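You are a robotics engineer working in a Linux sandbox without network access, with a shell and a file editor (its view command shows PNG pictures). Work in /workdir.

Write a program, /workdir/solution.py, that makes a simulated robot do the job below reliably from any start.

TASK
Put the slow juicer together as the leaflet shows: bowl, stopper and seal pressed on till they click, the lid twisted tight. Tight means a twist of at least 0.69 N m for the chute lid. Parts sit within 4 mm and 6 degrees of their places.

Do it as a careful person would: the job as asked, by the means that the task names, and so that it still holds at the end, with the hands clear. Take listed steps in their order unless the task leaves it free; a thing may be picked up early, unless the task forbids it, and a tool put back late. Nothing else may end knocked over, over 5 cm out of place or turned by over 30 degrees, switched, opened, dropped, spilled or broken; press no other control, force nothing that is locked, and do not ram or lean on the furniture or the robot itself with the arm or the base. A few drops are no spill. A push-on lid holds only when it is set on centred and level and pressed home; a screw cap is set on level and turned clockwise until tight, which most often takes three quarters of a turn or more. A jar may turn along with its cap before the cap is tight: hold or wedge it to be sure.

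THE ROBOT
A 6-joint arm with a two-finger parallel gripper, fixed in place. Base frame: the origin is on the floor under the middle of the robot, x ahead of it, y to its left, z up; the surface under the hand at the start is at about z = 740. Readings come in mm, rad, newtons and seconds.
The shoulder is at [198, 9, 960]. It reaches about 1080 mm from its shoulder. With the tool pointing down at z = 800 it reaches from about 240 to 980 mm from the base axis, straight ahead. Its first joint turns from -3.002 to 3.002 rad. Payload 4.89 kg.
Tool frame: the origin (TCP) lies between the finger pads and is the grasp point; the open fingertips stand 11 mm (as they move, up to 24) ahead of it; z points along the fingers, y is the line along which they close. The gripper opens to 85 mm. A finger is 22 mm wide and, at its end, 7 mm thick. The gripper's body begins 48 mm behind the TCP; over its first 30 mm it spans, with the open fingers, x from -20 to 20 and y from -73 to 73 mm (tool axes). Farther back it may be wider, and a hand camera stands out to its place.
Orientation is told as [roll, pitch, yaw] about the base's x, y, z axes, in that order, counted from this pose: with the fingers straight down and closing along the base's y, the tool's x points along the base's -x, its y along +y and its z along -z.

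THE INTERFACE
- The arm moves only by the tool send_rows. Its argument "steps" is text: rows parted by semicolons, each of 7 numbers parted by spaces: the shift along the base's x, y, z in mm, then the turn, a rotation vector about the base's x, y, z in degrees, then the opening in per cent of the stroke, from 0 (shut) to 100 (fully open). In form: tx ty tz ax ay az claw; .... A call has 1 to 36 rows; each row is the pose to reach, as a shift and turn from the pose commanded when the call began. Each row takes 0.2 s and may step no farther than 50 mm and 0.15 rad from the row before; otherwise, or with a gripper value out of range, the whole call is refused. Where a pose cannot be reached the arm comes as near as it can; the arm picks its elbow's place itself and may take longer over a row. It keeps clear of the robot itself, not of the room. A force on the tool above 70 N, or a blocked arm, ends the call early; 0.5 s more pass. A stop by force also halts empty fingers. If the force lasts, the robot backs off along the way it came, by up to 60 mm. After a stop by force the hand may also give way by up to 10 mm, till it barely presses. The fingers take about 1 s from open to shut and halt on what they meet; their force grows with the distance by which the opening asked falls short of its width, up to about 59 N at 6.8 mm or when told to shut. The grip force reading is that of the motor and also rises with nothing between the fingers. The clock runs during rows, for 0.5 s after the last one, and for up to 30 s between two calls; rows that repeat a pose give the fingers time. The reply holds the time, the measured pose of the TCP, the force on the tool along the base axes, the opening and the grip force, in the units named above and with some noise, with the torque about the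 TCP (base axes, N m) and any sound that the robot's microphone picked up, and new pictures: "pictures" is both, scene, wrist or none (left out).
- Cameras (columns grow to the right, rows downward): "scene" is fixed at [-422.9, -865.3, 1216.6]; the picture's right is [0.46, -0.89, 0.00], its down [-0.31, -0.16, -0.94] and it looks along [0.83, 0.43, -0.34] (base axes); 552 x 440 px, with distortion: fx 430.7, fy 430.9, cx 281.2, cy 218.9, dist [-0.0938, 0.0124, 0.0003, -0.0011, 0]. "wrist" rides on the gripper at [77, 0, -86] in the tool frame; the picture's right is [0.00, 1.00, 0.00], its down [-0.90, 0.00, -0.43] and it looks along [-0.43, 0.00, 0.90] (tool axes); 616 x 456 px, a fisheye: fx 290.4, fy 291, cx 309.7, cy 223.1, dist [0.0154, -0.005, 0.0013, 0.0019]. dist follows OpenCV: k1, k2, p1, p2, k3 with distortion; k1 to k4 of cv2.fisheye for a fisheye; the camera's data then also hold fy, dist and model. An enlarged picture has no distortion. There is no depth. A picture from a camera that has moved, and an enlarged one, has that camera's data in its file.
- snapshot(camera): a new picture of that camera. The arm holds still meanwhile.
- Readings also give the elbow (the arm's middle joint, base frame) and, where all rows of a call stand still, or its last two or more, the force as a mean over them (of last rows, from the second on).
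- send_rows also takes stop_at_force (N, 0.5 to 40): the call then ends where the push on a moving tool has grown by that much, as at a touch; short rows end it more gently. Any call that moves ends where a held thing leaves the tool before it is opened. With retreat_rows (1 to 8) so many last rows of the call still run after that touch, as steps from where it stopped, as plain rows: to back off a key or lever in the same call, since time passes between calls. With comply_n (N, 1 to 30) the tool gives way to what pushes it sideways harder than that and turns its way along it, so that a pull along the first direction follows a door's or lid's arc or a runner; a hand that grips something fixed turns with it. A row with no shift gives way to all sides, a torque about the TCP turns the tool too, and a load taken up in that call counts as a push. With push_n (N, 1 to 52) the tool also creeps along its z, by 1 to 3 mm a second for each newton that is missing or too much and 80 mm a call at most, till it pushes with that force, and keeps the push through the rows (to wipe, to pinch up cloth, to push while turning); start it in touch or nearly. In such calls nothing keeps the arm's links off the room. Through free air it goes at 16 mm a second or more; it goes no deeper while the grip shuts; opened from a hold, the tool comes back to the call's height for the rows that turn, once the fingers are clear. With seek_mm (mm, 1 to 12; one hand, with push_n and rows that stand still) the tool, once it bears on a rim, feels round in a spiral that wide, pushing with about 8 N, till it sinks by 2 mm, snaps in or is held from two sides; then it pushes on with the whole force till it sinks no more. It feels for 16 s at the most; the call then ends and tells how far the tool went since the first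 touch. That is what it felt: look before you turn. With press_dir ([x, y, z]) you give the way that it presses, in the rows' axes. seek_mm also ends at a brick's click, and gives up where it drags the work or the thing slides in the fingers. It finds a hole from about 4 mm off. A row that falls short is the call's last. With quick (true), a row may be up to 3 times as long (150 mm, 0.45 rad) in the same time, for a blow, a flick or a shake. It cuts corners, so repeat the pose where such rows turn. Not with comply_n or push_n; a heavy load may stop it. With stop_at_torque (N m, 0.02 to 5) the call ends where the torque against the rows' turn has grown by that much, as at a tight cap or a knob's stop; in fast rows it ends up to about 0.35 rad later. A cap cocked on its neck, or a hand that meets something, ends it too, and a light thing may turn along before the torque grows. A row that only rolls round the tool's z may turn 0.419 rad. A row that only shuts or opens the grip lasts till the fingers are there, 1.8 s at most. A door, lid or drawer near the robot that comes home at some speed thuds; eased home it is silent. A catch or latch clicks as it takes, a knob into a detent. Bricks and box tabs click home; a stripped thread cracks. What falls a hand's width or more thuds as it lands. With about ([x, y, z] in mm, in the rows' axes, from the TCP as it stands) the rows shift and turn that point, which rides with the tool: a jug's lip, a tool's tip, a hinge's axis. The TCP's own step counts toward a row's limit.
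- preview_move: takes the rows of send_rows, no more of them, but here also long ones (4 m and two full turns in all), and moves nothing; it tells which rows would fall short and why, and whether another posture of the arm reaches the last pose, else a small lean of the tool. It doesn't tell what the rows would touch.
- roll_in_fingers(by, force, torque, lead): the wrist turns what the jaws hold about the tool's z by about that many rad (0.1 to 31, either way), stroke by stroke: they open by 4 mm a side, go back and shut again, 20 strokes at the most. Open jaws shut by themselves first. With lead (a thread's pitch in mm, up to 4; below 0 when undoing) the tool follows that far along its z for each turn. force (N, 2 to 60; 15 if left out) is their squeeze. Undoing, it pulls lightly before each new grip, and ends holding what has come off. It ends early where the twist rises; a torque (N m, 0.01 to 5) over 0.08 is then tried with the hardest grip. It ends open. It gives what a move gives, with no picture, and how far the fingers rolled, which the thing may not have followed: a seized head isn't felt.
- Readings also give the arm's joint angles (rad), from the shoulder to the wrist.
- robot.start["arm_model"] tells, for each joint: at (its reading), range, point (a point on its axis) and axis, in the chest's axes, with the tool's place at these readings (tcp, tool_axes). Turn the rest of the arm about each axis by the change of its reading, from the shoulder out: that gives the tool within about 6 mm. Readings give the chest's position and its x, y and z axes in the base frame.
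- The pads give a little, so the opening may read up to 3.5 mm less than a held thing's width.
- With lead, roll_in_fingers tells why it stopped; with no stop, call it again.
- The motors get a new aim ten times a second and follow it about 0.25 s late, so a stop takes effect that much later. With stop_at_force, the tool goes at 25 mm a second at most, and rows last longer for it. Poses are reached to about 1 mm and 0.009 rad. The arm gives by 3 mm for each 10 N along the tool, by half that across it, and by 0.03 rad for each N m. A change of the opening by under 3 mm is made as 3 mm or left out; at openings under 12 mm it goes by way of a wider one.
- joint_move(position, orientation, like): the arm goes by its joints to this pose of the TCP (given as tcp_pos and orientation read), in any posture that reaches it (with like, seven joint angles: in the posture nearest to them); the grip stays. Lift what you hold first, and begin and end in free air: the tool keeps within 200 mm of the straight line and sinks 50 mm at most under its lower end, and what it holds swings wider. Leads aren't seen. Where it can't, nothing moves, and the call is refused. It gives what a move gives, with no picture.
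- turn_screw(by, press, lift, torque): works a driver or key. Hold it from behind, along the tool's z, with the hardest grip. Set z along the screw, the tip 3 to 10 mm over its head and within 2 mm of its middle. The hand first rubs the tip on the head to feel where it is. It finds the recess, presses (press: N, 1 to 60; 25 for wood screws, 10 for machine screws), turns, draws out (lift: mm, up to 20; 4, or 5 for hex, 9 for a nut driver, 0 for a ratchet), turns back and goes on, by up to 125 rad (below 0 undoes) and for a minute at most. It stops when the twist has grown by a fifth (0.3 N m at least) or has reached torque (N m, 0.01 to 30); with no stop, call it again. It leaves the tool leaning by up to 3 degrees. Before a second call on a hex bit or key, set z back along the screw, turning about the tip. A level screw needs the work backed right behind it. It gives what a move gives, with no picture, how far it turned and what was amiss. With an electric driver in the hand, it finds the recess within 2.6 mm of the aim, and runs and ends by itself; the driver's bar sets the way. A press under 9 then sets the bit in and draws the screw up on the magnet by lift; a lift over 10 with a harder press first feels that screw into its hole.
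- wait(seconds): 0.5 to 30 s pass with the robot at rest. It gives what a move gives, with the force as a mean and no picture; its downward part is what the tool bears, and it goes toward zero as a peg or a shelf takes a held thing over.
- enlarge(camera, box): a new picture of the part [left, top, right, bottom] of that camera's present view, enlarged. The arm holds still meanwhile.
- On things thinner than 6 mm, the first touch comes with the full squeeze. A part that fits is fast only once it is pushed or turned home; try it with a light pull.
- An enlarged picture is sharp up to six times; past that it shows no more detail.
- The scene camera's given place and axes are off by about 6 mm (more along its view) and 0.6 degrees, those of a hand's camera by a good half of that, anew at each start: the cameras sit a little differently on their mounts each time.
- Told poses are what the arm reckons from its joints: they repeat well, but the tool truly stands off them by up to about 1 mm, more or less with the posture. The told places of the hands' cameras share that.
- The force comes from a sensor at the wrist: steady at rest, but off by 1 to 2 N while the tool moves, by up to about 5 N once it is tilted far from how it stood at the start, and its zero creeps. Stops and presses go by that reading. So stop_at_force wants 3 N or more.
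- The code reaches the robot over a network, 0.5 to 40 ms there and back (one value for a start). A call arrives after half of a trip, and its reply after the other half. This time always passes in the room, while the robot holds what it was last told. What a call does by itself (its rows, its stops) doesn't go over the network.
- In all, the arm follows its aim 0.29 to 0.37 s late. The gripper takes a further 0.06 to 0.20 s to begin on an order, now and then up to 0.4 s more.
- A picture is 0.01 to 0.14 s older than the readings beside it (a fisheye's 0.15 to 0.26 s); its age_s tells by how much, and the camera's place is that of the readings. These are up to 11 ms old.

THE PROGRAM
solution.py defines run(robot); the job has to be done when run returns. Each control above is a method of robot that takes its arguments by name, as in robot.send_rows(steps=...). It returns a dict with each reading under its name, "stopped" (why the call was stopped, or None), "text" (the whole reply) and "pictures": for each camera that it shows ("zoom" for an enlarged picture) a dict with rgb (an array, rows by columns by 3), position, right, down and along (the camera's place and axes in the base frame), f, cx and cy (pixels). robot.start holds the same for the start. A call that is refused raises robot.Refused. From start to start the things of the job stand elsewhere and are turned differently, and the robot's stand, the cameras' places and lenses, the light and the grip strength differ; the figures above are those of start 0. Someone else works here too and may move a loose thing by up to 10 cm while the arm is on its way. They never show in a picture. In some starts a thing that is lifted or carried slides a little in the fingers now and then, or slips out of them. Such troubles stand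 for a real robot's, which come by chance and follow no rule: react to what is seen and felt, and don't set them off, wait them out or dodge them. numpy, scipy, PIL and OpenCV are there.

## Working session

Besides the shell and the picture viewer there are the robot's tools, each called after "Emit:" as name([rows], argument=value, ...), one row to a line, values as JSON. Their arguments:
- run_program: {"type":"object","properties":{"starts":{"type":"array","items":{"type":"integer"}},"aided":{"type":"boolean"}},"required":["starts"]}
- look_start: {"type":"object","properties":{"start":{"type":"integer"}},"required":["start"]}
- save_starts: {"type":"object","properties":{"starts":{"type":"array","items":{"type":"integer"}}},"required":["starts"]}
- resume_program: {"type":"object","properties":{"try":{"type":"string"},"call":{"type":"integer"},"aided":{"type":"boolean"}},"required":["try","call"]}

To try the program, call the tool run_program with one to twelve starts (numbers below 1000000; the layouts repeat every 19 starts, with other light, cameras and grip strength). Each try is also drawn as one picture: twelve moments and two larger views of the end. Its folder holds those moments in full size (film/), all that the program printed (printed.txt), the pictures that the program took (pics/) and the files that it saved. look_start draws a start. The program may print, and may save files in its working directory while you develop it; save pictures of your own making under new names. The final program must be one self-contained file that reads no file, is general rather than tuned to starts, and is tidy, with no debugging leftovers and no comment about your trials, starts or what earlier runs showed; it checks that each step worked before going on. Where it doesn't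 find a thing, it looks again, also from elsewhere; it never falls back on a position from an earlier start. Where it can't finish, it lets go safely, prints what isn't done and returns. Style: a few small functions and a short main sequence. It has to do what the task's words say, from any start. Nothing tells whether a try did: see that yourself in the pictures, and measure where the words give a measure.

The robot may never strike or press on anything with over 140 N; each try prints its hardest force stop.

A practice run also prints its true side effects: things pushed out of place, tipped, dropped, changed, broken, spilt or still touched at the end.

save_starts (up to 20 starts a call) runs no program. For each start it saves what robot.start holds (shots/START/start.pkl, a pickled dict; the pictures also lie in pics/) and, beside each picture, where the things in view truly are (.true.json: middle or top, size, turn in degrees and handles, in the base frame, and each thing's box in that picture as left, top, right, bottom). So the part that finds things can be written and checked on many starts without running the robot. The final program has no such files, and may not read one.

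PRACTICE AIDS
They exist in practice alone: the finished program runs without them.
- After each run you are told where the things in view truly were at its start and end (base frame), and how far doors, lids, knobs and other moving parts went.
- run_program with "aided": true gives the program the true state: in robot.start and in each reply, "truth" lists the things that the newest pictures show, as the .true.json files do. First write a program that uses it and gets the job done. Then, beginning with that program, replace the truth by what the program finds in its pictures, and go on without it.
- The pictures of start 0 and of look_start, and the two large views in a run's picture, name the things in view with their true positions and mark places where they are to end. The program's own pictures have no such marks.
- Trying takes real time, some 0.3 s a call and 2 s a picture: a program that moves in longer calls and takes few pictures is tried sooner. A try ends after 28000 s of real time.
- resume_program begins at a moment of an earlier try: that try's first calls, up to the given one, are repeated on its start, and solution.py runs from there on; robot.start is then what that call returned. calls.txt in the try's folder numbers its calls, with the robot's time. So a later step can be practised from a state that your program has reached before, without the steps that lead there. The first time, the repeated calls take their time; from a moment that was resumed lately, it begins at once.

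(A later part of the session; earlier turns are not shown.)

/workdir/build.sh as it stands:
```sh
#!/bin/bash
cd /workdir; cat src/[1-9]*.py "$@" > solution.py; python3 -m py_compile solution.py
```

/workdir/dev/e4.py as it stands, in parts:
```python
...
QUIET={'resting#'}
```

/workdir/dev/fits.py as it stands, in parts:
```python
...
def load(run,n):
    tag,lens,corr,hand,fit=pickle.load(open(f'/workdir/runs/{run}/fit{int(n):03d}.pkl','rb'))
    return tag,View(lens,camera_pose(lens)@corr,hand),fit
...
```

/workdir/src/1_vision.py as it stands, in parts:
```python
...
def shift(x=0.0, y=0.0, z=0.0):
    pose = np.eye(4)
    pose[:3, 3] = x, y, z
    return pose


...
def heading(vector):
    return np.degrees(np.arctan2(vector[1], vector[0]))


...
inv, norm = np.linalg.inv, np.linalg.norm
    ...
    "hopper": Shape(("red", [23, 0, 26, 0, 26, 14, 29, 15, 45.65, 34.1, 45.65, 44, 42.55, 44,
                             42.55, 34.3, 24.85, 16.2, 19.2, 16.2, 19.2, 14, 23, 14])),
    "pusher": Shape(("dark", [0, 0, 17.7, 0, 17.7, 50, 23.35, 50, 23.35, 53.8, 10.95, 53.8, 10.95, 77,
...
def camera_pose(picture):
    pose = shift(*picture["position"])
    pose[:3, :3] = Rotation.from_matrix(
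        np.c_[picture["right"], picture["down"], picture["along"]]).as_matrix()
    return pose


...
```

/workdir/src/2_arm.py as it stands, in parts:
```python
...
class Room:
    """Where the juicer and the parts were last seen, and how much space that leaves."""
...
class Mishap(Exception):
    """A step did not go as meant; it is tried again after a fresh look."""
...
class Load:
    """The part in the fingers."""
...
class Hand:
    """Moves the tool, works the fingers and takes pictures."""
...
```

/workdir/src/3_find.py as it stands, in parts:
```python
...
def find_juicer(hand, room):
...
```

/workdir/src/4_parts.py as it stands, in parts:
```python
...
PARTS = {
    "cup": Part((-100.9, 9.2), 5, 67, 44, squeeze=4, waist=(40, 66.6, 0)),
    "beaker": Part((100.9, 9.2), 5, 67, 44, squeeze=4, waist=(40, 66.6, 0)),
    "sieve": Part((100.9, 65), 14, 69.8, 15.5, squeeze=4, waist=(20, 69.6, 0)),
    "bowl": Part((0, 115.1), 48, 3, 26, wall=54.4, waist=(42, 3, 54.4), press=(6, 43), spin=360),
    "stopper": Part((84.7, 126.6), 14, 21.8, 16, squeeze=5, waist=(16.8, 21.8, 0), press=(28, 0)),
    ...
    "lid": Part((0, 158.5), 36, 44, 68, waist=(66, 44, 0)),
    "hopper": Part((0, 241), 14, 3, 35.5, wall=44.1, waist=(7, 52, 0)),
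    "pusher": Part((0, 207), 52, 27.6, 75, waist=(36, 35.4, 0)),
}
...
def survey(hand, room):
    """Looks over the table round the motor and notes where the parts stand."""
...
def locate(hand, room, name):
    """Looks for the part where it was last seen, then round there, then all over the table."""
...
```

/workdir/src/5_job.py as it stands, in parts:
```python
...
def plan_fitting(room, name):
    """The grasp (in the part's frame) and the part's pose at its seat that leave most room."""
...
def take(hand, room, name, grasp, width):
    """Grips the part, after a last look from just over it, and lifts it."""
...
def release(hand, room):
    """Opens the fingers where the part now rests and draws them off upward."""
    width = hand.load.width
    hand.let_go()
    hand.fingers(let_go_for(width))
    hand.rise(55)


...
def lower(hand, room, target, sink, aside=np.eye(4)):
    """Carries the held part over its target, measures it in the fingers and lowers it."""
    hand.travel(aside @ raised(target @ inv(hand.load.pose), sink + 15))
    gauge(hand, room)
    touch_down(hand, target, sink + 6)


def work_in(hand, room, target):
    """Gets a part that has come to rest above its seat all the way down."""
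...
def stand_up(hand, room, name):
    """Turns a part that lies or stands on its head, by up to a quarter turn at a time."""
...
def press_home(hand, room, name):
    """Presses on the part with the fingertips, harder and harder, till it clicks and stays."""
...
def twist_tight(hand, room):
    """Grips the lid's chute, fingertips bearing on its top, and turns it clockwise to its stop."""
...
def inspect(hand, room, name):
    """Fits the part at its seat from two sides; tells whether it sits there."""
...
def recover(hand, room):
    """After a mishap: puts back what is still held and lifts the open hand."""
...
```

View /workdir/runs/047_start0/film.png

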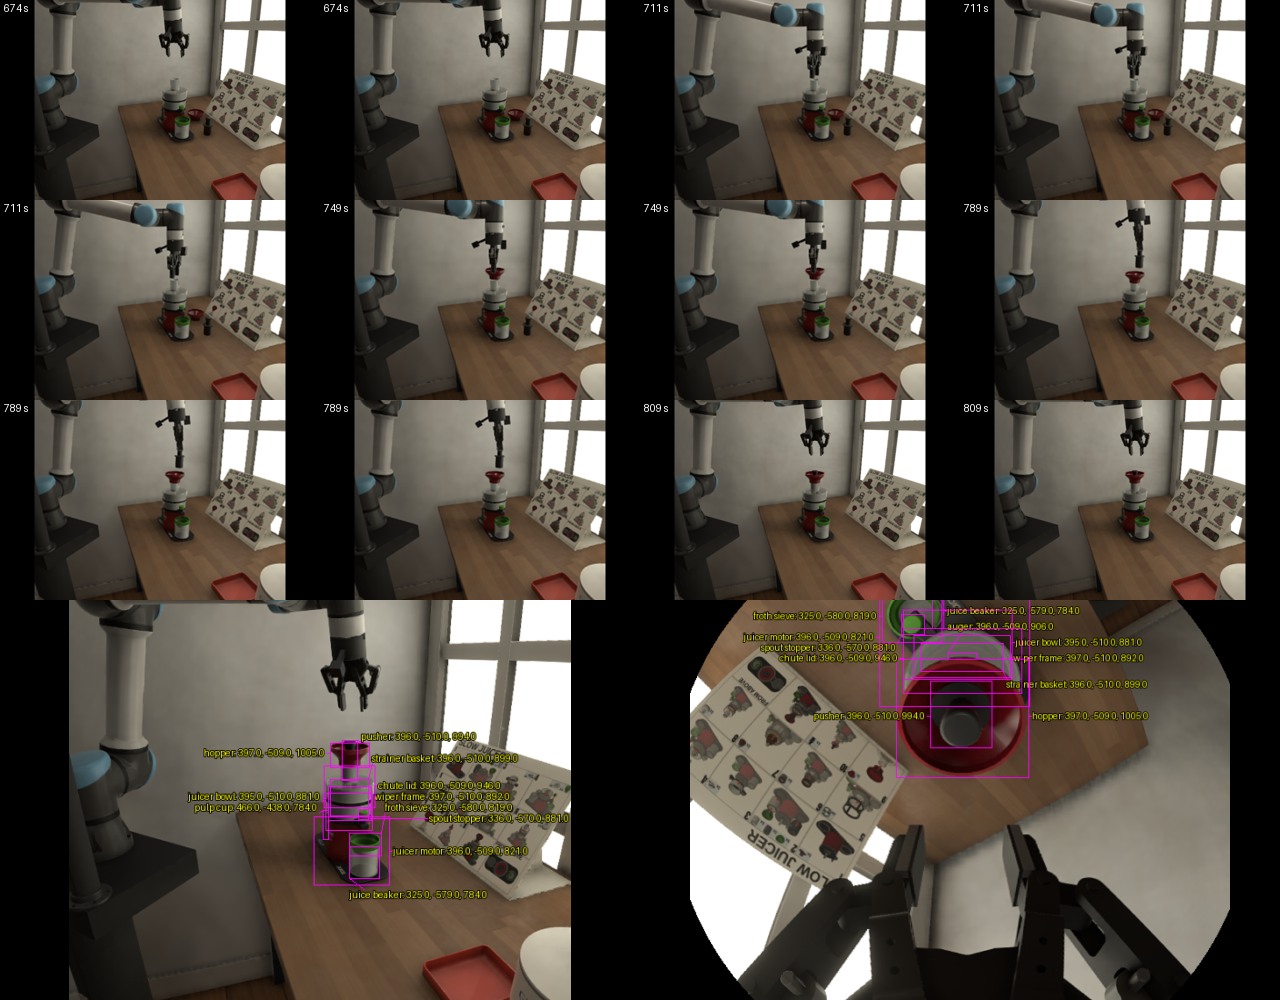

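```bash
cd /workdir; sed -i 's/Part((0, 241), 14/Part((0, 242.8), 12/; s/Part((0, 207), 52/Part((0, 208.8), 50/' src/4_parts.py
sed -i 's/42.55, 34.3, 24.85, 16.2, 19.2, 16.2, 19.2, 14, 23, 14\]/42.55, 34.3, 24.85, 16.2, 19.2, 16.2, 19.2, 12, 23, 12]/' src/1_vision.py
cat > dev/log.py <<'E'


import pickle, os, builtins, traceback
FITS=[]; QUIET=set(); LOUD=False; CLOCK=[0,0]
def out(*a,loud=False):
    builtins.print(f'{CLOCK[0]:4d} {CLOCK[1]:6.1f}',*a,file=open('log.txt','a'))
    if loud or (LOUD and a[0] not in QUIET): builtins.print(*a,flush=True)
def print(*a,**k): out(*a,loud=True)
def log(*a,view=None,fit=None):
    out(*[np.round(np.float64(x),2).tolist() if isinstance(x,(np.ndarray,float,np.floating)) else x for x in a],*([f'#{len(FITS)}'] if view is not None else []))
    if view is not None:
        FITS.append(1); pickle.dump((a[0],view.lens,inv(camera_pose(view.lens))@view.pose,view.hand,fit),open(f'fit{len(FITS)-1:03d}.pkl','wb'))
class Count:
    def __init__(s,r): s.r=r; s.n=0; s.start=r.start; s.Refused=r.Refused
    def __getattr__(s,k):
        f=getattr(s.r,k)
        def g(**kw):
            s.n+=1; r=f(**kw); CLOCK[:]=s.n,r.get('t',CLOCK[1])
            extra={a:b for a,b in r.items() if a not in KNOWN and 'times' not in a and 'so far' not in a and 'stopped in row' not in a}
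            if extra or (r['stopped'] and 'as much as was asked' not in r['stopped']): out('   !',k,(r['stopped'] or '').split(';')[0][:70],extra or '',r.get('tcp_pos'))
            return r
        return g
KNOWN={'stopped','text','t','tcp_pos','orientation','contact_force','ft_torque','width','finger_force','joint angles','elbow','chest position','chest axes','pictures',"joints allow a turn about the tool's z of",'truth','taken','mean force'}
def save(hand,room,tag):
    n=hand.robot.n
    pickle.dump((n,room.__dict__,{k:v for k,v in hand.__dict__.items() if k not in('robot','room','load')},hand.load and hand.load.__dict__),open(f'ck_{n}.pkl','wb')); out('== checkpoint',tag,n)
def restore(robot,run,n):
    n,r,h,l=pickle.load(open(f'/workdir/runs/{run}/ck_{n}.pkl','rb')); room=Room(); room.__dict__.update(r); hand=Hand.__new__(Hand); hand.heard=''; hand.__dict__.update(h)
    hand.robot=Count(robot); hand.robot.n=n; hand.room=room; hand.load=l and Load(**l); return hand,room
E
cat > dev/e3.py <<'E'
def attempt(hand,room,name):
    stand_up(hand,room,name)
    grasp,seat=plan_fitting(room,name)
    take(hand,room,name,grasp,PARTS[name].width)
    lower(hand,room,seat,PARTS[name].sink,shift(*-14*room.motor[:3,0]) if name=='cup' else np.eye(4))
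    work_in(hand,room,seat)
    release(hand,room)
    if PARTS[name].press: press_home(hand,room,name)
    if name=='lid': save(hand,room,'lid_on'); twist_tight(hand,room)
    inspect(hand,room,name)
    save(hand,room,name)
def persist(hand,room,name):
    for k in range(5):
        try:
            if k or name not in room.parts: locate(hand,room,name)
            return attempt(hand,room,name)
        except Mishap as e:
            print('MISHAP',name,e); save(hand,room,'mishap')
            if 'not found' in str(e): raise
            recover(hand,room)
    raise Mishap('gave up')
def run(robot):
    robot=Count(robot); room=Room(); hand=Hand(robot,room)
    try:
        find_juicer(hand,room); survey(hand,room); out(room.motor[:3,3],heading(room.motor[:3,0]),sorted(set(PARTS)-set(room.parts))); save(hand,room,'survey')
        for name in PARTS: persist(hand,room,name)
        print('ALL DONE')
    except Exception as e: print('FAILED',repr(e)); out(traceback.format_exc())
E
./build.sh dev/log.py dev/e3.py; nproc
```

```text
2
```

Emit:
run_program(starts=[1,2,3,5,6,7,8,10,11,13])

```text
start 1: the program ran to its end; ended at 996 s after 527 calls; force stops 0; side effects: none; picture: runs/048_start1/film.png
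truly, at the start (base frame, mm): 
truly, at the end (base frame, mm): juice beaker middle [465.0, -509.0, 784.0], turned 139.0 degrees; froth sieve middle [465.0, -510.0, 819.0], turned 127.0 degrees; wiper frame middle [536.0, -439.0, 892.0], turned -124.0 degrees; strainer basket middle [537.0, -438.0, 898.0], turned -159.0 degrees; auger middle [537.0, -438.0, 906.0], turned 44.0 degrees; hopper middle [537.0, -439.0, 1005.0], turned -136.0 degrees; pusher middle [538.0, -438.0, 994.0], turned 59.0 degrees; juicer bowl middle [536.0, -439.0, 881.0], turned -136.0 degrees; spout stopper middle [475.0, -497.0, 881.0], turned -46.0 degrees; chute lid middle [537.0, -438.0, 946.0], turned -69.0 degrees; juicer motor middle [537.0, -439.0, 821.0], turned -135.0 degrees
MISHAP stopper the stopper does not click
MISHAP auger the auger is not where it was
ALL DONE

start 2: the program ran to its end; ended at 816 s after 446 calls; force stops 0; side effects: none; picture: runs/048_start2/film.png
truly, at the start (base frame, mm): juice beaker middle [171.0, -641.0, 775.0], turned 93.0 degrees; pulp cup middle [539.0, -252.0, 775.0], turned -158.0 degrees; froth sieve middle [266.0, -562.0, 754.0], turned -54.0 degrees; wiper frame middle [268.0, -738.0, 770.0], turned -13.0 degrees; strainer basket middle [437.0, -795.0, 776.0], turned -38.0 degrees; auger middle [476.0, -358.0, 770.0], turned -97.0 degrees; hopper middle [659.0, -614.0, 762.0], turned 95.0 degrees; pusher middle [580.0, -710.0, 785.0], turned 63.0 degrees; juicer bowl middle [703.0, -339.0, 766.0], turned -59.0 degrees; spout stopper middle [317.0, -442.0, 754.0], turned 47.0 degrees; shaft seal middle [393.0, -411.0, 747.0], turned -3.0 degrees; chute lid middle [891.0, -522.0, 789.0], turned -10.0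 degrees; juicer motor middle [502.0, -544.0, 821.0], turned -135.0 degrees
truly, at the end (base frame, mm): juice beaker middle [431.0, -615.0, 784.0], turned -150.0 degrees; pulp cup middle [572.0, -474.0, 784.0], turned 112.0 degrees; froth sieve middle [431.0, -616.0, 819.0], turned -69.0 degrees; wiper frame middle [502.0, -545.0, 892.0], turned 2.0 degrees; strainer basket middle [502.0, -545.0, 899.0], turned -23.0 degrees; auger middle [502.0, -545.0, 906.0], turned -134.0 degrees; hopper middle [503.0, -544.0, 1005.0], turned 49.0 degrees; pusher middle [502.0, -545.0, 994.0], turned -42.0 degrees; juicer bowl middle [501.0, -545.0, 881.0], turned -135.0 degrees; spout stopper middle [442.0, -605.0, 881.0], turned -76.0 degrees; chute lid middle [502.0, -545.0, 946.0], turned -116.0 degrees; juicer motor middle [502.0, -545.0, 821.0], turned -135.0 degrees
MISHAP beaker the beaker has left the fingers
MISHAP auger the auger is not where it was
ALL DONE

start 3: the program ran to its end; ended at 892 s after 468 calls; force stops 0; side effects: none; picture: runs/048_start3/film.png
truly, at the start (base frame, mm): juice beaker middle [603.0, -381.0, 775.0], turned -5.0 degrees; pulp cup middle [652.0, 267.0, 775.0], turned 43.0 degrees; froth sieve middle [619.0, -221.0, 754.0], turned -64.0 degrees; wiper frame middle [727.0, -362.0, 770.0], turned -71.0 degrees; strainer basket middle [897.0, -278.0, 776.0], turned 11.0 degrees; auger middle [664.0, 54.0, 770.0], turned 154.0 degrees; hopper middle [947.0, -28.0, 762.0], turned 163.0 degrees; pusher middle [942.0, -172.0, 785.0], turned 78.0 degrees; juicer bowl middle [832.0, 220.0, 766.0], turned 16.0 degrees; spout stopper middle [690.0, -128.0, 754.0], turned 97.0 degrees; shaft seal middle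 [576.0, 82.0, 747.0], turned -102.0 degrees; chute lid middle [1038.0, 241.0, 789.0], turned 171.0 degrees
truly, at the end (base frame, mm): juice beaker middle [790.0, -131.0, 784.0], turned 114.0 degrees; pulp cup middle [790.0, 70.0, 784.0], turned -77.0 degrees; froth sieve middle [790.0, -130.0, 819.0], turned -87.0 degrees; wiper frame middle [790.0, -30.0, 892.0], turned -40.0 degrees; strainer basket middle [791.0, -31.0, 899.0], turned 24.0 degrees; auger middle [790.0, -30.0, 906.0], turned 90.0 degrees; hopper middle [791.0, -30.0, 1005.0], turned 146.0 degrees; pusher middle [791.0, -30.0, 994.0], turned 16.0 degrees; juicer bowl middle [790.0, -31.0, 881.0], turned -90.0 degrees; spout stopper middle [790.0, -115.0, 881.0], turned -145.0 degrees; chute lid middle [790.0, -30.0, 946.0], turned 66.0 degrees; juicer motor middle [790.0, -30.0, 821.0], turned -90.0 degrees
MISHAP hopper there is no clear way
MISHAP hopper there is no clear way
MISHAP pusher the pusher is not where it was
ALL DONE

start 5: the program ran to its end; ended at 634 s after 328 calls; force stops 0; side effects: none; picture: runs/048_start5/film.png
truly, at the start (base frame, mm): juice beaker middle [276.0, -543.0, 775.0], turned 11.0 degrees; pulp cup middle [630.0, -194.0, 775.0], turned 101.0 degrees; froth sieve middle [322.0, -407.0, 754.0], turned 113.0 degrees; wiper frame middle [346.0, -697.0, 770.0], turned -63.0 degrees; strainer basket middle [503.0, -737.0, 776.0], turned 161.0 degrees; auger middle [553.0, -267.0, 770.0], turned -20.0 degrees; hopper middle [727.0, -509.0, 762.0], turned -111.0 degrees; pusher middle [656.0, -606.0, 785.0], turned -39.0 degrees; juicer bowl middle [775.0, -292.0, 766.0], turned -57.0 degrees; spout stopper middle [415.0,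 -575.0, 754.0], turned 15.0 degrees; shaft seal middle [480.0, -423.0, 747.0], turned 146.0 degrees; chute lid middle [940.0, -544.0, 789.0], turned 156.0 degrees; juicer motor middle [573.0, -474.0, 821.0], turned -135.0 degrees
truly, at the end (base frame, mm): juice beaker middle [502.0, -546.0, 784.0], turned 115.0 degrees; pulp cup middle [644.0, -403.0, 784.0], turned -4.0 degrees; froth sieve middle [501.0, -546.0, 819.0], turned 83.0 degrees; wiper frame middle [573.0, -474.0, 892.0], turned -35.0 degrees; strainer basket middle [573.0, -474.0, 899.0], turned 177.0 degrees; auger middle [553.0, -267.0, 770.0], turned -20.0 degrees; hopper middle [727.0, -509.0, 762.0], turned -111.0 degrees; pusher middle [656.0, -606.0, 785.0], turned -39.0 degrees; juicer bowl middle [572.0, -475.0, 881.0], turned -135.0 degrees; spout stopper middle [512.0, -534.0, 881.0], turned -163.0 degrees; chute lid middle [940.0, -544.0, 789.0], turned 156.0 degrees; juicer motor middle [573.0, -474.0, 821.0], turned -135.0 degrees
MISHAP auger the auger is not where it was
MISHAP auger the auger is not where it was
MISHAP auger the auger is not where it was
MISHAP auger the auger is not where it was
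MISHAP auger the auger is not where it was
FAILED Mishap('gave up')

start 6: the program ran to its end; ended at 639 s after 317 calls; force stops 0; side effects: none; picture: runs/048_start6/film.png
truly, at the start (base frame, mm): juice beaker middle [227.0, -620.0, 775.0], turned -37.0 degrees; pulp cup middle [637.0, -394.0, 775.0], turned -120.0 degrees; froth sieve middle [300.0, -551.0, 754.0], turned 106.0 degrees; wiper frame middle [267.0, -762.0, 770.0], turned -55.0 degrees; strainer basket middle [354.0, -879.0, 776.0], turned 94.0 degrees; auger middle [441.0, -447.0, 770.0], turned -142.0 degrees; hopper middle [611.0, -659.0, 762.0], turned 56.0 degrees; pusher middle [422.0, -759.0, 785.0], turned -58.0 degrees; juicer bowl middle [716.0, -310.0, 766.0], turned -44.0 degrees; spout stopper middle [359.0, -478.0, 754.0], turned 33.0 degrees; shaft seal middle [517.0, -361.0, 747.0], turned -151.0 degrees; chute lid middle [800.0, -524.0, 789.0], turned 92.0 degrees; juicer motor middle [502.0, -544.0, 821.0], turned -135.0 degrees
truly, at the end (base frame, mm): juice beaker middle [431.0, -616.0, 784.0], turned 83.0 degrees; pulp cup middle [572.0, -473.0, 784.0], turned 150.0 degrees; froth sieve middle [430.0, -616.0, 819.0], turned 76.0 degrees; wiper frame middle [502.0, -545.0, 892.0], turned -40.0 degrees; strainer basket middle [502.0, -545.0, 899.0], turned 48.0 degrees; auger middle [441.0, -447.0, 770.0], turned -142.0 degrees; hopper middle [611.0, -659.0, 762.0], turned 56.0 degrees; pusher middle [422.0, -759.0, 785.0], turned -58.0 degrees; juicer bowl middle [501.0, -545.0, 881.0], turned -135.0 degrees; spout stopper middle [442.0, -604.0, 881.0], turned -116.0 degrees; chute lid middle [800.0, -524.0, 789.0], turned 92.0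 degrees; juicer motor middle [502.0, -544.0, 821.0], turned -135.0 degrees
MISHAP auger the auger is not where it was
MISHAP auger the auger is not where it was
MISHAP auger the auger is not where it was
MISHAP auger the auger is not where it was
MISHAP auger the auger is not where it was
FAILED Mishap('gave up')

start 7: the program ran to its end; ended at 914 s after 471 calls; force stops 0; side effects: sj pusher is still touched; picture: runs/048_start7/film.png
truly, at the start (base frame, mm): juice beaker middle [189.0, -607.0, 775.0], turned -160.0 degrees; pulp cup middle [591.0, -215.0, 775.0], turned 65.0 degrees; froth sieve middle [314.0, -518.0, 754.0], turned -129.0 degrees; wiper frame middle [282.0, -732.0, 770.0], turned 3.0 degrees; strainer basket middle [479.0, -782.0, 776.0], turned 154.0 degrees; auger middle [519.0, -357.0, 770.0], turned 3.0 degrees; hopper middle [656.0, -597.0, 762.0], turned -147.0 degrees; pusher middle [561.0, -658.0, 785.0], turned 16.0 degrees; juicer bowl middle [724.0, -367.0, 766.0], turned 127.0 degrees; spout stopper middle [386.0, -450.0, 754.0], turned 37.0 degrees; shaft seal middle [444.0, -401.0, 747.0], turned 145.0 degrees; chute lid middle [861.0, -541.0, 789.0], turned -41.0 degrees
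truly, at the end (base frame, mm): juice beaker middle [432.0, -615.0, 784.0], turned -40.0 degrees; pulp cup middle [573.0, -474.0, 784.0], turned -56.0 degrees; froth sieve middle [431.0, -616.0, 819.0], turned -158.0 degrees; wiper frame middle [503.0, -545.0, 892.0], turned 18.0 degrees; strainer basket middle [502.0, -545.0, 899.0], turned 169.0 degrees; auger middle [502.0, -545.0, 906.0], turned 44.0 degrees; hopper middle [502.0, -543.0, 1005.0], turned 124.0 degrees; pusher middle [411.0, -465.0, 1024.0], turned -103.0 degrees; juicer bowl middle [501.0, -545.0, 881.0], turned -135.0 degrees; spout stopper middle [442.0, -605.0, 881.0], turned -106.0 degrees; chute lid middle [502.0, -544.0, 946.0], turned -146.0 degrees; juicer motor middle [502.0, -544.0, 821.0], turned -135.0 degrees
MISHAP seal the seal is not where it was
MISHAP auger the auger is not where it was
MISHAP auger the auger is not where it was
MISHAP auger the auger is not where it was
MISHAP pusher the pusher has shifted in the fingers
MISHAP pusher the pusher is not found
FAILED Mishap('the pusher is not found')

start 8: the program ran to its end; ended at 337 s after 156 calls; force stops 0; side effects: sj stopper on the floor; picture: runs/048_start8/film.png
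truly, at the start (base frame, mm): juice beaker middle [194.0, -462.0, 775.0], turned 141.0 degrees; pulp cup middle [649.0, -87.0, 775.0], turned -97.0 degrees; froth sieve middle [339.0, -324.0, 754.0], turned 127.0 degrees; wiper frame middle [357.0, -515.0, 770.0], turned -176.0 degrees; strainer basket middle [470.0, -621.0, 776.0], turned 172.0 degrees; auger middle [434.0, -224.0, 770.0], turned -138.0 degrees; hopper middle [697.0, -437.0, 762.0], turned -32.0 degrees; pusher middle [544.0, -523.0, 785.0], turned -35.0 degrees; juicer bowl middle [757.0, -231.0, 766.0], turned -64.0 degrees; spout stopper middle [380.0, -263.0, 754.0], turned 68.0 degrees; shaft seal middle [523.0, -175.0, 747.0], turned 141.0 degrees; chute lid middle [938.0, -398.0, 789.0], turned -120.0 degrees
truly, at the end (base frame, mm): juice beaker middle [466.0, -439.0, 784.0], turned -100.0 degrees; pulp cup middle [607.0, -296.0, 784.0], turned 143.0 degrees; froth sieve middle [465.0, -440.0, 819.0], turned 97.0 degrees; wiper frame middle [357.0, -515.0, 770.0], turned -176.0 degrees; strainer basket middle [470.0, -621.0, 776.0], turned 172.0 degrees; auger middle [434.0, -224.0, 770.0], turned -138.0 degrees; hopper middle [697.0, -437.0, 762.0], turned -32.0 degrees; pusher middle [544.0, -523.0, 785.0], turned -35.0 degrees; juicer bowl middle [537.0, -369.0, 881.0], turned -135.0 degrees; spout stopper middle [-133.0, 519.0, 11.0], turned -139.0 degrees; shaft seal middle [523.0, -175.0, 747.0], turned 141.0 degrees; chute lid middle [938.0, -398.0, 789.0], turned -120.0 degrees; juicer motor middle [537.0, -368.0, 821.0], turned -135.0 degrees
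MISHAP stopper the stopper has left the fingers
MISHAP stopper the stopper is not found
FAILED Mishap('the stopper is not found')

start 10: the program ran to its end; ended at 858 s after 438 calls; force stops 0; side effects: none; picture: runs/048_start10/film.png
truly, at the start (base frame, mm): 
truly, at the end (base frame, mm): juice beaker middle [396.0, -510.0, 784.0], turned 131.0 degrees; pulp cup middle [538.0, -368.0, 784.0], turned -149.0 degrees; froth sieve middle [395.0, -511.0, 819.0], turned -142.0 degrees; wiper frame middle [468.0, -439.0, 892.0], turned -119.0 degrees; strainer basket middle [467.0, -439.0, 899.0], turned -41.0 degrees; auger middle [467.0, -439.0, 906.0], turned 46.0 degrees; hopper middle [466.0, -439.0, 1005.0], turned -81.0 degrees; pusher middle [467.0, -439.0, 994.0], turned 164.0 degrees; juicer bowl middle [466.0, -439.0, 881.0], turned -135.0 degrees; spout stopper middle [407.0, -499.0, 881.0], turned -175.0 degrees; chute lid middle [467.0, -439.0, 946.0], turned 28.0 degrees; juicer motor middle [467.0, -439.0, 821.0], turned -135.0 degrees
MISHAP frame the frame is not where it was
MISHAP auger the auger is not where it was
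MISHAP auger the auger is not where it was
ALL DONE

start 11: the program ran to its end; ended at 238 s after 99 calls; force stops 0; side effects: none; picture: runs/048_start11/film.png
truly, at the start (base frame, mm): 
truly, at the end (base frame, mm): 
MISHAP beaker the beaker has left the fingers
MISHAP beaker the fingers met something over the beaker
MISHAP beaker the fingers met something over the beaker
MISHAP beaker there is no room to turn the beaker over
MISHAP beaker there is no room to turn the beaker over
FAILED Mishap('gave up')

start 13: the program ran to its end; ended at 0 s after 0 calls; force stops 0; side effects: none; picture: runs/048_start13/film.png
truly, at the start (base frame, mm): 
truly, at the end (base frame, mm): 
FAILED Mishap('there is no clear way')
```

```bash
cd /workdir; for s in 1 2 3 5 6 7 8 10 11; do echo "--- $s"; grep -B2 "not where" runs/048_start$s/log.txt | grep " see " | cut -c1-110; done; echo; grep -h "tight" runs/048*/log.txt | cut -c1-140; tail -20 runs/048_start13/log.txt
```

```text
--- 1
 403  774.9 see auger 0.65 [0.02, -0.81, 0.0] 178.96 #96
--- 2
 317  581.2 see auger 0.59 [-0.41, 0.58, 0.0] 177.76 #75
--- 3
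 432  818.1 see pusher 0.01 [9.86, 14.23, 0.0] 0.0 #104
--- 5
 299  549.7 see auger 0.55 [0.8, -0.93, 0.0] 179.44 #70
 306  570.0 see auger 0.57 [0.24, 0.15, 0.0] 179.23 #73
 313  590.0 see auger 0.58 [0.07, 0.15, 0.0] 179.87 #76
 320  610.2 see auger 0.59 [0.2, 0.32, 0.0] 179.67 #79
 327  630.2 see auger 0.58 [-0.14, 0.33, 0.0] 179.71 #82
--- 6
 281  541.8 see auger 0.55 [-5.92, -4.1, 0.0] 24.92 #71
 288  561.5 see auger 0.53 [0.21, 0.33, 0.0] 179.63 #74
 295  581.8 see auger 0.56 [0.03, 0.27, 0.0] 2.11 #77
 299  589.1 see auger 0.45 [0.17, 0.13, 0.0] 179.79 #78
 306  609.3 see auger 0.54 [0.24, 0.14, 0.0] 0.46 #81
 309  615.3 see auger 0.44 [0.05, 0.23, 0.0] 179.76 #82
 316  635.4 see auger 0.56 [0.15, 0.06, 0.0] 178.96 #85
--- 7
 217  410.0 see seal 0.0 [6.51, 3.62, 0.0] 0.0 #49
 309  573.6 see auger 0.66 [-0.36, -0.44, 0.0] 178.3 #76
 316  593.8 see auger 0.65 [-0.34, -0.01, 0.0] 177.91 #79
 323  614.2 see auger 0.66 [-0.13, 0.37, 0.0] 178.55 #82
--- 8
--- 10
 246  474.7 see frame 0.6 [-0.6, 0.84, 0.0] 0.0 #57
 249  480.3 see frame 0.0 [-4.44, 8.29, 0.0] 0.0 #58
 306  596.1 see auger 0.69 [-2.04, -1.01, 0.0] 22.08 #78
 313  617.7 see auger 0.69 [-0.29, -0.2, 0.0] 0.12 #81
 316  623.7 see auger 0.6 [-0.57, 0.0, 0.0] 179.92 #82
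--- 11

   0    0.0 tight -994.62 [5.2, -560.3, 1085.8] [633.37, -527.88, 1105.95]
 412  744.7 tight -0.5 [646.5, -656.4, 869.7] [464.0, -566.44, 1069.1]
 435  789.6 tight -9.34 [577.6, -713.0, 909.9] [500.69, -542.62, 1113.7]
 381  715.4 tight -22.37 [957.8, 15.7, 869.8] [802.72, 11.68, 1068.64]
 399  753.5 tight -22.37 [958.3, 14.9, 869.2] [802.76, 11.7, 1068.46]
 420  794.4 tight -10.87 [946.9, 16.1, 869.2] [800.86, 12.14, 1068.58]
 415  772.4 tight -2.38 [667.3, -640.4, 869.0] [464.24, -565.62, 1068.25]
 442  824.4 tight -21.9 [558.4, -663.1, 911.2] [500.09, -540.69, 1113.97]
 445  835.7 tight -22.68 [499.3, -540.8, 1113.7] [558.74, -662.51, 890.17]
   0    0.0 Traceback (most recent call last):
  File "solution.py", line 1273, in run
    find_juicer(hand,room); survey(hand,room); out(room.motor[:3,3],heading(room.motor[:3,0]),sorted(set(PARTS)-set(room.parts))); save(hand,room,'survey')
    ~~~~~~~~~~~^^^^^^^^^^^
  File "solution.py", line 738, in find_juicer
    room.motor = fit_motor(hand.look(carry(rough, 60 * Z), 190, 400), rough)
                           ~~~~~~~~~^^^^^^^^^^^^^^^^^^^^^^^^^^^^^^^^
  File "solution.py", line 687, in look
    self.face(centre, distance, yaw, pitch)
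    ~~~~~~~~~^^^^^^^^^^^^^^^^^^^^^^^^^^^^^^
  File "solution.py", line 684, in face
    self.travel(tools[cost.argmin()])
    ~~~~~~~~~~~^^^^^^^^^^^^^^^^^^^^^^
  File "solution.py", line 652, in travel
    poses = route(self.plan(goal), 30 if self.load else 42)
                  ~~~~~~~~~^^^^^^
  File "solution.py", line 647, in plan
    raise Mishap("there is no clear way")
<run_path>.Mishap: there is no clear way
```

```bash
cd /workdir; for n in cup beaker sieve bowl stopper seal frame basket auger lid hopper pusher; do echo "-- $n"; for s in 1 2 3 5 6 7 8 10; do grep -h "inspect $n" runs/048_start$s/log.txt | awk '{printf "%s %s%s%s %s | ", $5,$6,$7,$8,$9}'; done; echo; done; for s in 1 2 3 7 10; do echo "tw $s"; grep " twist " runs/048_start$s/log.txt | awk '{printf "%s:%s ", $4,$5}'; echo; done; grep -h " gauge " runs/048*/log.txt | python3 -c "
import sys,re,numpy as np
for l in sys.stdin:
    a=[eval(x) for x in re.findall(r'\[.*?\]',l)]
    if np.linalg.norm(a[0])>2 or np.linalg.norm(a[1])>2.5: print(l.strip())
"
```

```text
-- cup
0.86 [1.24,-0.08,-0.54] 0.04 | 0.74 [1.26,0.24,-0.43] 0.17 | 0.84 [0.21,-0.25,-0.23] 0.05 | 0.8 [0.37,0.22,-0.31] 0.08 | 0.72 [0.72,-0.57,-0.64] 0.2 | 0.79 [0.7,0.58,-0.1] 0.29 | 0.91 [0.29,-1.01,0.01] 0.04 | 0.85 [0.58,1.07,-0.21] 0.18 | 
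-- beaker
0.79 [-0.61,-0.58,-0.3] 0.12 | 0.74 [-0.75,0.18,-0.2] 0.1 | 0.76 [-0.75,0.21,-0.23] 0.08 | 0.73 [-0.97,0.58,0.0] 0.05 | 0.71 [-0.98,0.86,-0.37] 0.1 | 0.77 [-1.19,0.89,0.08] 0.19 | 0.82 [-0.98,-0.43,0.01] 0.05 | 0.76 [-1.28,1.1,-0.56] 0.15 | 
-- sieve
0.91 [0.8,0.05,-0.46] 0.31 | 0.76 [1.03,0.38,-0.63] 0.74 | 0.9 [0.49,-0.37,-0.33] 0.36 | 0.76 [0.93,-0.04,-0.05] 0.36 | 0.78 [0.73,-0.12,0.57] 0.18 | 0.89 [0.05,0.76,0.48] 0.24 | 0.88 [1.45,-0.09,0.45] 0.2 | 0.89 [0.96,0.94,-0.42] 0.41 | 
-- bowl
0.78 [0.1,0.25,-0.34] 0.29 | 0.71 [0.05,0.19,0.21] 0.13 | 0.76 [0.06,0.14,0.44] 0.06 | 0.69 [0.12,0.26,0.15] 0.07 | 0.71 [0.18,0.39,-0.11] 0.14 | 0.74 [0.12,0.47,0.93] 0.22 | 0.78 [0.18,0.01,0.51] 0.29 | 0.76 [0.01,0.12,0.09] 0.13 | 
-- stopper
0.64 [-0.06,-0.24,0.04] 0.25 | 0.66 [0.26,-0.17,0.47] 0.42 | 0.74 [0.51,0.49,-0.37] 0.17 | 0.62 [0.37,0.21,0.31] 0.25 | 0.65 [0.32,-0.23,0.23] 0.16 | 0.72 [0.55,0.73,0.77] 0.33 | 0.77 [0.45,0.28,-0.17] 0.32 | 
-- seal
0.65 [0.05,0.31,-0.6] 0.58 | 0.64 [0.11,0.23,-0.33] 0.55 | 0.7 [-0.02,0.02,0.06] 0.58 | 0.56 [-0.15,0.15,1.44] 0.04 | 0.64 [-0.04,0.43,-0.1] 0.33 | 0.53 [0.36,0.2,-0.35] 0.31 | 0.72 [-0.13,-0.13,0.37] 0.15 | 
-- frame
0.74 [0.91,0.54,0.21] 0.22 | 0.65 [0.54,1.0,0.09] 0.34 | 0.72 [0.19,-0.13,0.17] 0.15 | 0.7 [-0.5,0.74,0.64] 0.1 | 0.72 [0.29,0.47,0.44] 0.16 | 0.75 [0.12,0.25,0.68] 0.32 | 0.76 [-0.4,1.43,0.33] 0.22 | 
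-- basket
0.72 [-0.18,0.54,0.04] 0.33 | 0.69 [0.77,0.33,0.1] 0.51 | 0.74 [0.37,0.59,0.04] 0.56 | 0.65 [-0.52,0.52,0.25] 0.32 | 0.72 [0.88,0.53,0.27] 0.39 | 0.74 [0.24,0.27,0.99] 0.21 | 0.74 [0.19,0.63,-0.0] 0.29 | 
-- auger
0.56 [0.16,0.34,0.09] 0.3 | 0.46 [0.39,0.0,-0.04] 0.33 | 0.49 [0.21,-0.02,0.4] 0.14 | 0.48 [-0.1,0.65,0.17] 0.4 | 0.57 [-0.3,0.38,0.51] 0.28 | 
-- lid
0.67 [-0.11,-0.42,-1.76] 0.03 | 0.5 [0.07,0.62,-0.66] 0.42 | 0.61 [-0.01,0.31,-1.42] 0.05 | 0.59 [0.16,0.55,-0.69] 0.31 | 0.61 [0.07,0.17,-0.68] 0.1 | 
-- hopper
0.89 [0.41,0.09,-0.06] 0.42 | 0.84 [-0.16,0.52,0.29] 0.65 | 0.83 [0.55,0.71,0.2] 0.72 | 0.88 [-0.02,0.41,0.45] 0.71 | 0.91 [0.46,0.61,0.16] 0.56 | 
-- pusher
0.72 [-0.53,0.04,-0.04] 0.27 | 0.65 [0.39,0.36,0.58] 0.07 | 0.73 [-0.4,0.71,0.12] 0.28 | 0.8 [0.22,0.72,0.45] 0.09 | 
tw 1
12.0:0.09 24.0:0.09 36.0:0.09 48.0:0.09 60.0:0.09 72.0:0.34 80.0:0.58 82.67:0.45 88.22:0.31 96.89:0.66 98.39:0.72 99.89:0.74 101.39:0.76 102.89:0.76 104.39:0.77 105.89:0.75 107.39:1.2 
tw 2
12.0:0.11 24.0:0.11 36.0:0.09 48.0:0.1 60.0:0.09 72.0:0.38 79.11:0.58 81.78:0.65 83.28:0.71 84.78:0.72 86.28:0.77 87.78:0.76 89.28:0.77 90.78:0.77 92.28:0.98 93.78:0.94 95.28:0.88 96.78:0.88 98.28:1.06 
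tw 3
12.0:0.09 24.0:0.08 36.0:0.09 48.0:0.09 60.0:0.09 72.0:0.38 79.11:0.4 85.78:0.61 87.78:0.67 89.28:0.72 90.78:0.75 92.28:0.73 93.78:0.71 95.28:0.75 96.78:0.75 98.28:0.77 99.78:0.8 101.28:1.07 
tw 7
12.0:0.09 24.0:0.09 36.0:0.09 48.0:0.09 60.0:0.09 72.0:0.38 79.11:0.58 81.78:0.65 83.28:0.69 84.78:0.74 86.28:0.78 87.78:0.76 89.28:0.75 90.78:0.77 92.28:1.06 
tw 10
12.0:0.09 24.0:0.09 36.0:0.1 48.0:0.08 60.0:0.09 72.0:0.39 78.89:0.58 81.56:0.66 83.06:0.69 84.56:0.72 86.06:0.76 87.56:0.76 89.06:0.76 90.56:0.74 92.06:0.87 93.56:0.89 95.06:1.06 
139  291.5 gauge stopper 0.75 [-1.44, -0.07, 2.26] [0.39, -0.83, 0.27] 21.2 #32
162  332.5 gauge stopper 0.73 [-2.66, 0.02, 5.77] [0.03, 4.42, 0.02] 20.9 #39
185  372.7 gauge stopper 0.22 [14.11, 0.72, 3.24] [-0.3, 12.16, 0.01] 21.5 #46
189  378.1 gauge stopper 0.31 [-11.87, -0.52, -8.83] [-0.2, -15.74, 0.01] 21.5 #47
256  516.8 gauge stopper 0.76 [-1.67, -0.1, 2.56] [0.09, -0.89, 0.03] 21.2 #57
276  553.5 gauge stopper 0.72 [-3.7, -0.3, 7.87] [0.02, 5.45, 0.01] 20.9 #64
300  593.9 gauge stopper 0.28 [0.83, -0.0, 0.81] [0.14, 4.0, -0.0] 21.5 #71
362  700.4 gauge frame 0.51 [2.36, 0.91, 0.01] [-0.1, -0.09, 0.0] 4.9 #84
364  702.9 gauge frame 0.65 [1.04, 2.24, -0.52] [-0.41, -0.37, -0.18] 4.9 #85
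188  371.7 gauge stopper 0.55 [-0.98, 0.08, 1.87] [-0.04, 1.14, 0.0] 21.3 #45
192  364.8 gauge stopper 0.73 [-1.14, 0.04, 2.65] [-0.04, 4.18, 0.01] 20.7 #44
171  345.2 gauge stopper 0.56 [-5.0, -0.15, 9.54] [-0.16, 7.26, 0.2] 20.9 #39
264  501.5 gauge frame 0.53 [0.06, -1.6, 1.46] [1.71, -0.06, 0.05] 4.3 #60
202  375.8 gauge stopper 0.47 [-1.72, -0.4, 3.52] [0.22, 2.47, -0.0] 20.8 #45
180  355.5 gauge stopper 0.46 [-1.0, -0.55, 2.59] [-0.25, 3.51, 0.01] 21.2 #45
246  468.3 gauge frame 0.71 [-0.08, 1.58, 1.35] [-1.67, 0.04, -0.1] 6.1 #60
150  295.7 gauge stopper 0.7 [-1.39, -0.06, 2.12] [0.04, -0.75, 0.04] 20.8 #32
191  365.4 gauge stopper 0.39 [-0.69, 0.06, 3.51] [-0.02, 4.81, 0.01] 21.2 #45
272  501.9 gauge frame 0.68 [-0.06, 1.86, 1.72] [-2.0, -0.03, 0.04] 4.8 #65
```

```bash
cd /workdir; grep -B14 -A6 "MISHAP stopper the stopper has left" runs/048_start8/log.txt | cut -c1-190; echo; grep -B8 -A40 "MISHAP beaker the beaker has left" runs/048_start11/log.txt | grep -v "resting#"| cut -c1-190; echo; grep -B6 -A5 "MISHAP beaker the beaker has left" runs/048_start2/log.txt | cut -c1-190;  grep -B8 -A5 "MISHAP pusher the pusher has shifted" runs/048_start7/log.txt | cut -c1-190
```

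```text
 119  254.2 push 28 2.3 [-1.8, 2.7, 27.1] [0.04, -0.03, 0.03] 43.7 4.9
 120  256.8    ! send_rows  {'heard': 'snap'} [537.0, -367.5, 884.7]
 120  256.8 push 36 1.6 [-3.9, 6.1, 34.8] [0.2, 0.13, 0.01] 42.4 8.6
 121  258.1    ! send_rows stopped in row 5: the held thing left the tool  [536.6, -367.4, 907.6]
 126  266.1 inspect bowl 0.78 [0.18, 0.01, 0.51] 0.29 #26
 126  266.1 inspect# #27
 126  266.1 == checkpoint bowl 126
 126  266.1 turning stopper 28.71 [54.79, -4.8, -95.01] [-22.5, -26.81, -40.0] 180.0 90.0 [207.44, 184.39, -3.07]
 128  272.1 see stopper 0.94 [1.43, 0.19, 0.0] 0.0 #28
 131  277.7 see stopper 0.9 [0.14, 0.09, 0.0] 0.0 #29
 133  280.8 grip stopper 21.3 23.0 [-3.2, 0.0, 4.5]
 134  280.8 gauge stopper 0.84 [0.01, 0.02, 0.02] [-0.01, -0.0, -0.02] 21.3 #30
 136  283.2 gauge stopper 0.88 [-0.06, 0.0, 0.1] [0.04, 0.01, 0.02] 21.3 #31
 137  291.0    ! send_rows stopped in row 35: the held thing left the tool {'heard': 'thud, thud'} [579.5, -72.3, 828.1]
 137  291.0 MISHAP stopper the stopper has left the fingers
 137  291.0 == checkpoint mishap 137
 138  293.9    ! send_rows  {'heard': 'thud, thud'} [579.3, -72.5, 868.1]
 142  300.1 resting stopper [0.03, 0.03, 0.02, 0.01, 0.01, 0.01, 0.01, 0.01] [610.71, -45.02, 750.93] 90.0 #32
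 142  300.1 resting# #33
 144  304.9 wide stopper 0.22 [521.54, -173.04, 754.0] 0.0 #34
 144  304.9 wide stopper 0.21 [523.29, -173.1, 754.0] 180.0 #35

  50  127.6 == checkpoint cup 50
  50  127.6 plan beaker 2.39 [-0.0, -0.0, -75.02] [0.0, -0.0, 29.98]
  52  131.7 see beaker 0.71 [0.05, 0.66, 0.0] 0.0 #7
  55  137.2 see beaker 0.8 [0.05, 0.47, 0.0] 0.0 #8
  58  141.1 grip beaker 66.0 20.8 [0.3, 0.2, 0.0]
  59  141.1 gauge beaker 0.79 [-0.04, -0.45, -0.0] [0.07, -0.01, 0.0] 66.0 #9
  61  143.5 gauge beaker 0.78 [0.05, -0.02, -0.05] [0.02, 0.01, -0.0] 66.0 #10
  62  145.4    ! send_rows stopped in row 6: the held thing left the tool {'heard': 'thud'} [346.2, -374.6, 930.5]
  62  145.4 MISHAP beaker the beaker has left the fingers
  62  145.4 == checkpoint mishap 62
  67  155.1 resting beaker [0.1, 0.09, 0.07, 0.06, 0.02, 0.02, 0.0, -0.0] [367.44, -409.57, 773.24] 89.17 #11
  69  162.2 wide beaker 0.51 [388.65, -475.64, 773.24] 89.17 #13
  73  172.9 resting beaker [0.43, 0.34, 0.28, 0.13, 0.11, 0.11, 0.08, 0.06] [385.78, -469.82, 773.24] 89.17 #14
  73  172.9 turning beaker 113.36 [-7.51, -6.6, -48.71] [-8.66, -5.0, -60.0] 89.17 89.17 [-53.4, 109.45, 0.0]
  75  181.0 see beaker 0.51 [-0.58, 0.12, 0.0] 0.09 #16
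  77  185.3 MISHAP beaker the fingers met something over the beaker
  77  185.3 == checkpoint mishap 77
  82  194.4 resting beaker [0.48, 0.47, 0.29, 0.26, 0.11, 0.08, 0.08, 0.05] [389.03, -466.88, 773.24] 89.17 #17
  82  194.4 turning beaker 124.65 [-7.5, -6.61, -48.61] [-8.66, -5.0, -60.0] 89.17 89.17 [-56.66, 106.5, 0.0]
  84  202.6 see beaker 0.5 [-0.47, 0.22, 0.0] 0.1 #19
  88  208.9 MISHAP beaker the fingers met something over the beaker
  88  208.9 == checkpoint mishap 88
  93  218.2 resting beaker [0.46, 0.46, 0.29, 0.21, 0.14, 0.09, 0.07, 0.06] [393.81, -462.72, 773.24] 89.17 #20
  93  218.2 turning beaker 183.43 [40.82, 36.23, -48.41] [-34.06, 6.01, -100.0] 89.17 0.0 [-61.43, 102.35, 1.76]
  93  218.2 MISHAP beaker there is no room to turn the beaker over
  93  218.2 == checkpoint mishap 93
  98  231.1 resting beaker [0.5, 0.5, 0.29, 0.15, 0.13, 0.08, 0.07, 0.06] [393.64, -462.72, 773.24] 89.17 #22
  98  231.1 turning beaker 185.25 [40.82, 36.24, -48.41] [-34.06, 6.01, -100.0] 89.17 0.0 [-61.26, 102.34, 1.76]
  98  231.1 MISHAP beaker there is no room to turn the beaker over
  98  231.1 == checkpoint mishap 98
  99  237.7 FAILED Mishap('gave up')
  99  237.7 Traceback (most recent call last):
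  File "solution.py", line 1274, in run
    for name in PARTS: persist(hand,room,name)
                       ~~~~~~~^^^^^^^^^^^^^^^^
  File "solution.py", line 1269, in persist
    raise Mishap('gave up')
<run_path>.Mishap: gave up


  53  124.5 plan beaker 2.55 [-0.0, -0.0, -89.94] [0.0, -0.0, 30.06]
  55  129.6 see beaker 0.65 [-0.17, 0.46, 0.0] 0.0 #7
  58  135.1 see beaker 0.62 [-0.2, 0.65, 0.0] 0.0 #8
  64  142.0 grip beaker 66.5 16.1 [0.7, -0.5, 0.0]
  65  142.0 gauge beaker 0.64 [-0.22, 0.3, 0.0] [0.03, -0.06, 0.0] 66.5 #9
  66  144.0    ! send_rows stopped in row 8: the held thing left the tool  [171.4, -640.4, 870.9]
  66  144.0 MISHAP beaker the beaker has left the fingers
  66  144.0 == checkpoint mishap 66
  71  153.3 resting beaker [0.51, 0.51, 0.42, 0.41, 0.14, 0.13, 0.11, 0.11] [170.45, -644.25, 775.0] 0.0 #10
  71  153.3 resting# #11
  71  153.3 plan beaker 2.55 [-0.0, -0.0, -90.0] [0.0, -0.0, 30.06]
  73  161.2 see beaker 0.66 [-0.65, 0.39, 0.0] 0.0 #12
 428  797.5 plan pusher 16.03 [13.86, -8.0, 59.99] [-13.86, -8.0, -60.01]
 431  809.8 see pusher 0.56 [-1.02, 0.01, 0.0] 0.0 #106
 437  818.3 see pusher 0.48 [-0.02, -0.1, 0.0] 0.0 #107
 439  822.1 grip pusher 27.6 37.9 [-0.4, -0.1, 0.2]
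 440  822.1 gauge pusher 0.48 [-0.03, 0.19, 0.01] [-0.0, -0.01, -0.0] 27.6 #108
 442  824.4 gauge pusher 0.54 [-0.77, 0.37, -0.21] [-0.31, -0.79, 0.04] 27.6 #109
 442  824.4 tight -21.9 [558.4, -663.1, 911.2] [500.09, -540.69, 1113.97]
 445  835.7 gauge pusher 0.08 [0.86, -0.33, -0.49] [0.45, -0.11, -0.06] 27.6 #110
 445  835.7 MISHAP pusher the pusher has shifted in the fingers
 445  835.7 == checkpoint mishap 445
 445  835.7 tight -22.68 [499.3, -540.8, 1113.7] [558.74, -662.51, 890.17]
 447  842.2 wide pusher 0.29 [382.81, -608.29, 783.75] 180.0 #111
 447  842.2 wide pusher 0.24 [378.91, -605.92, 783.75] 0.0 #112
 449  847.8 wide pusher 0.3 [415.3, -639.57, 783.75] 0.0 #113
```

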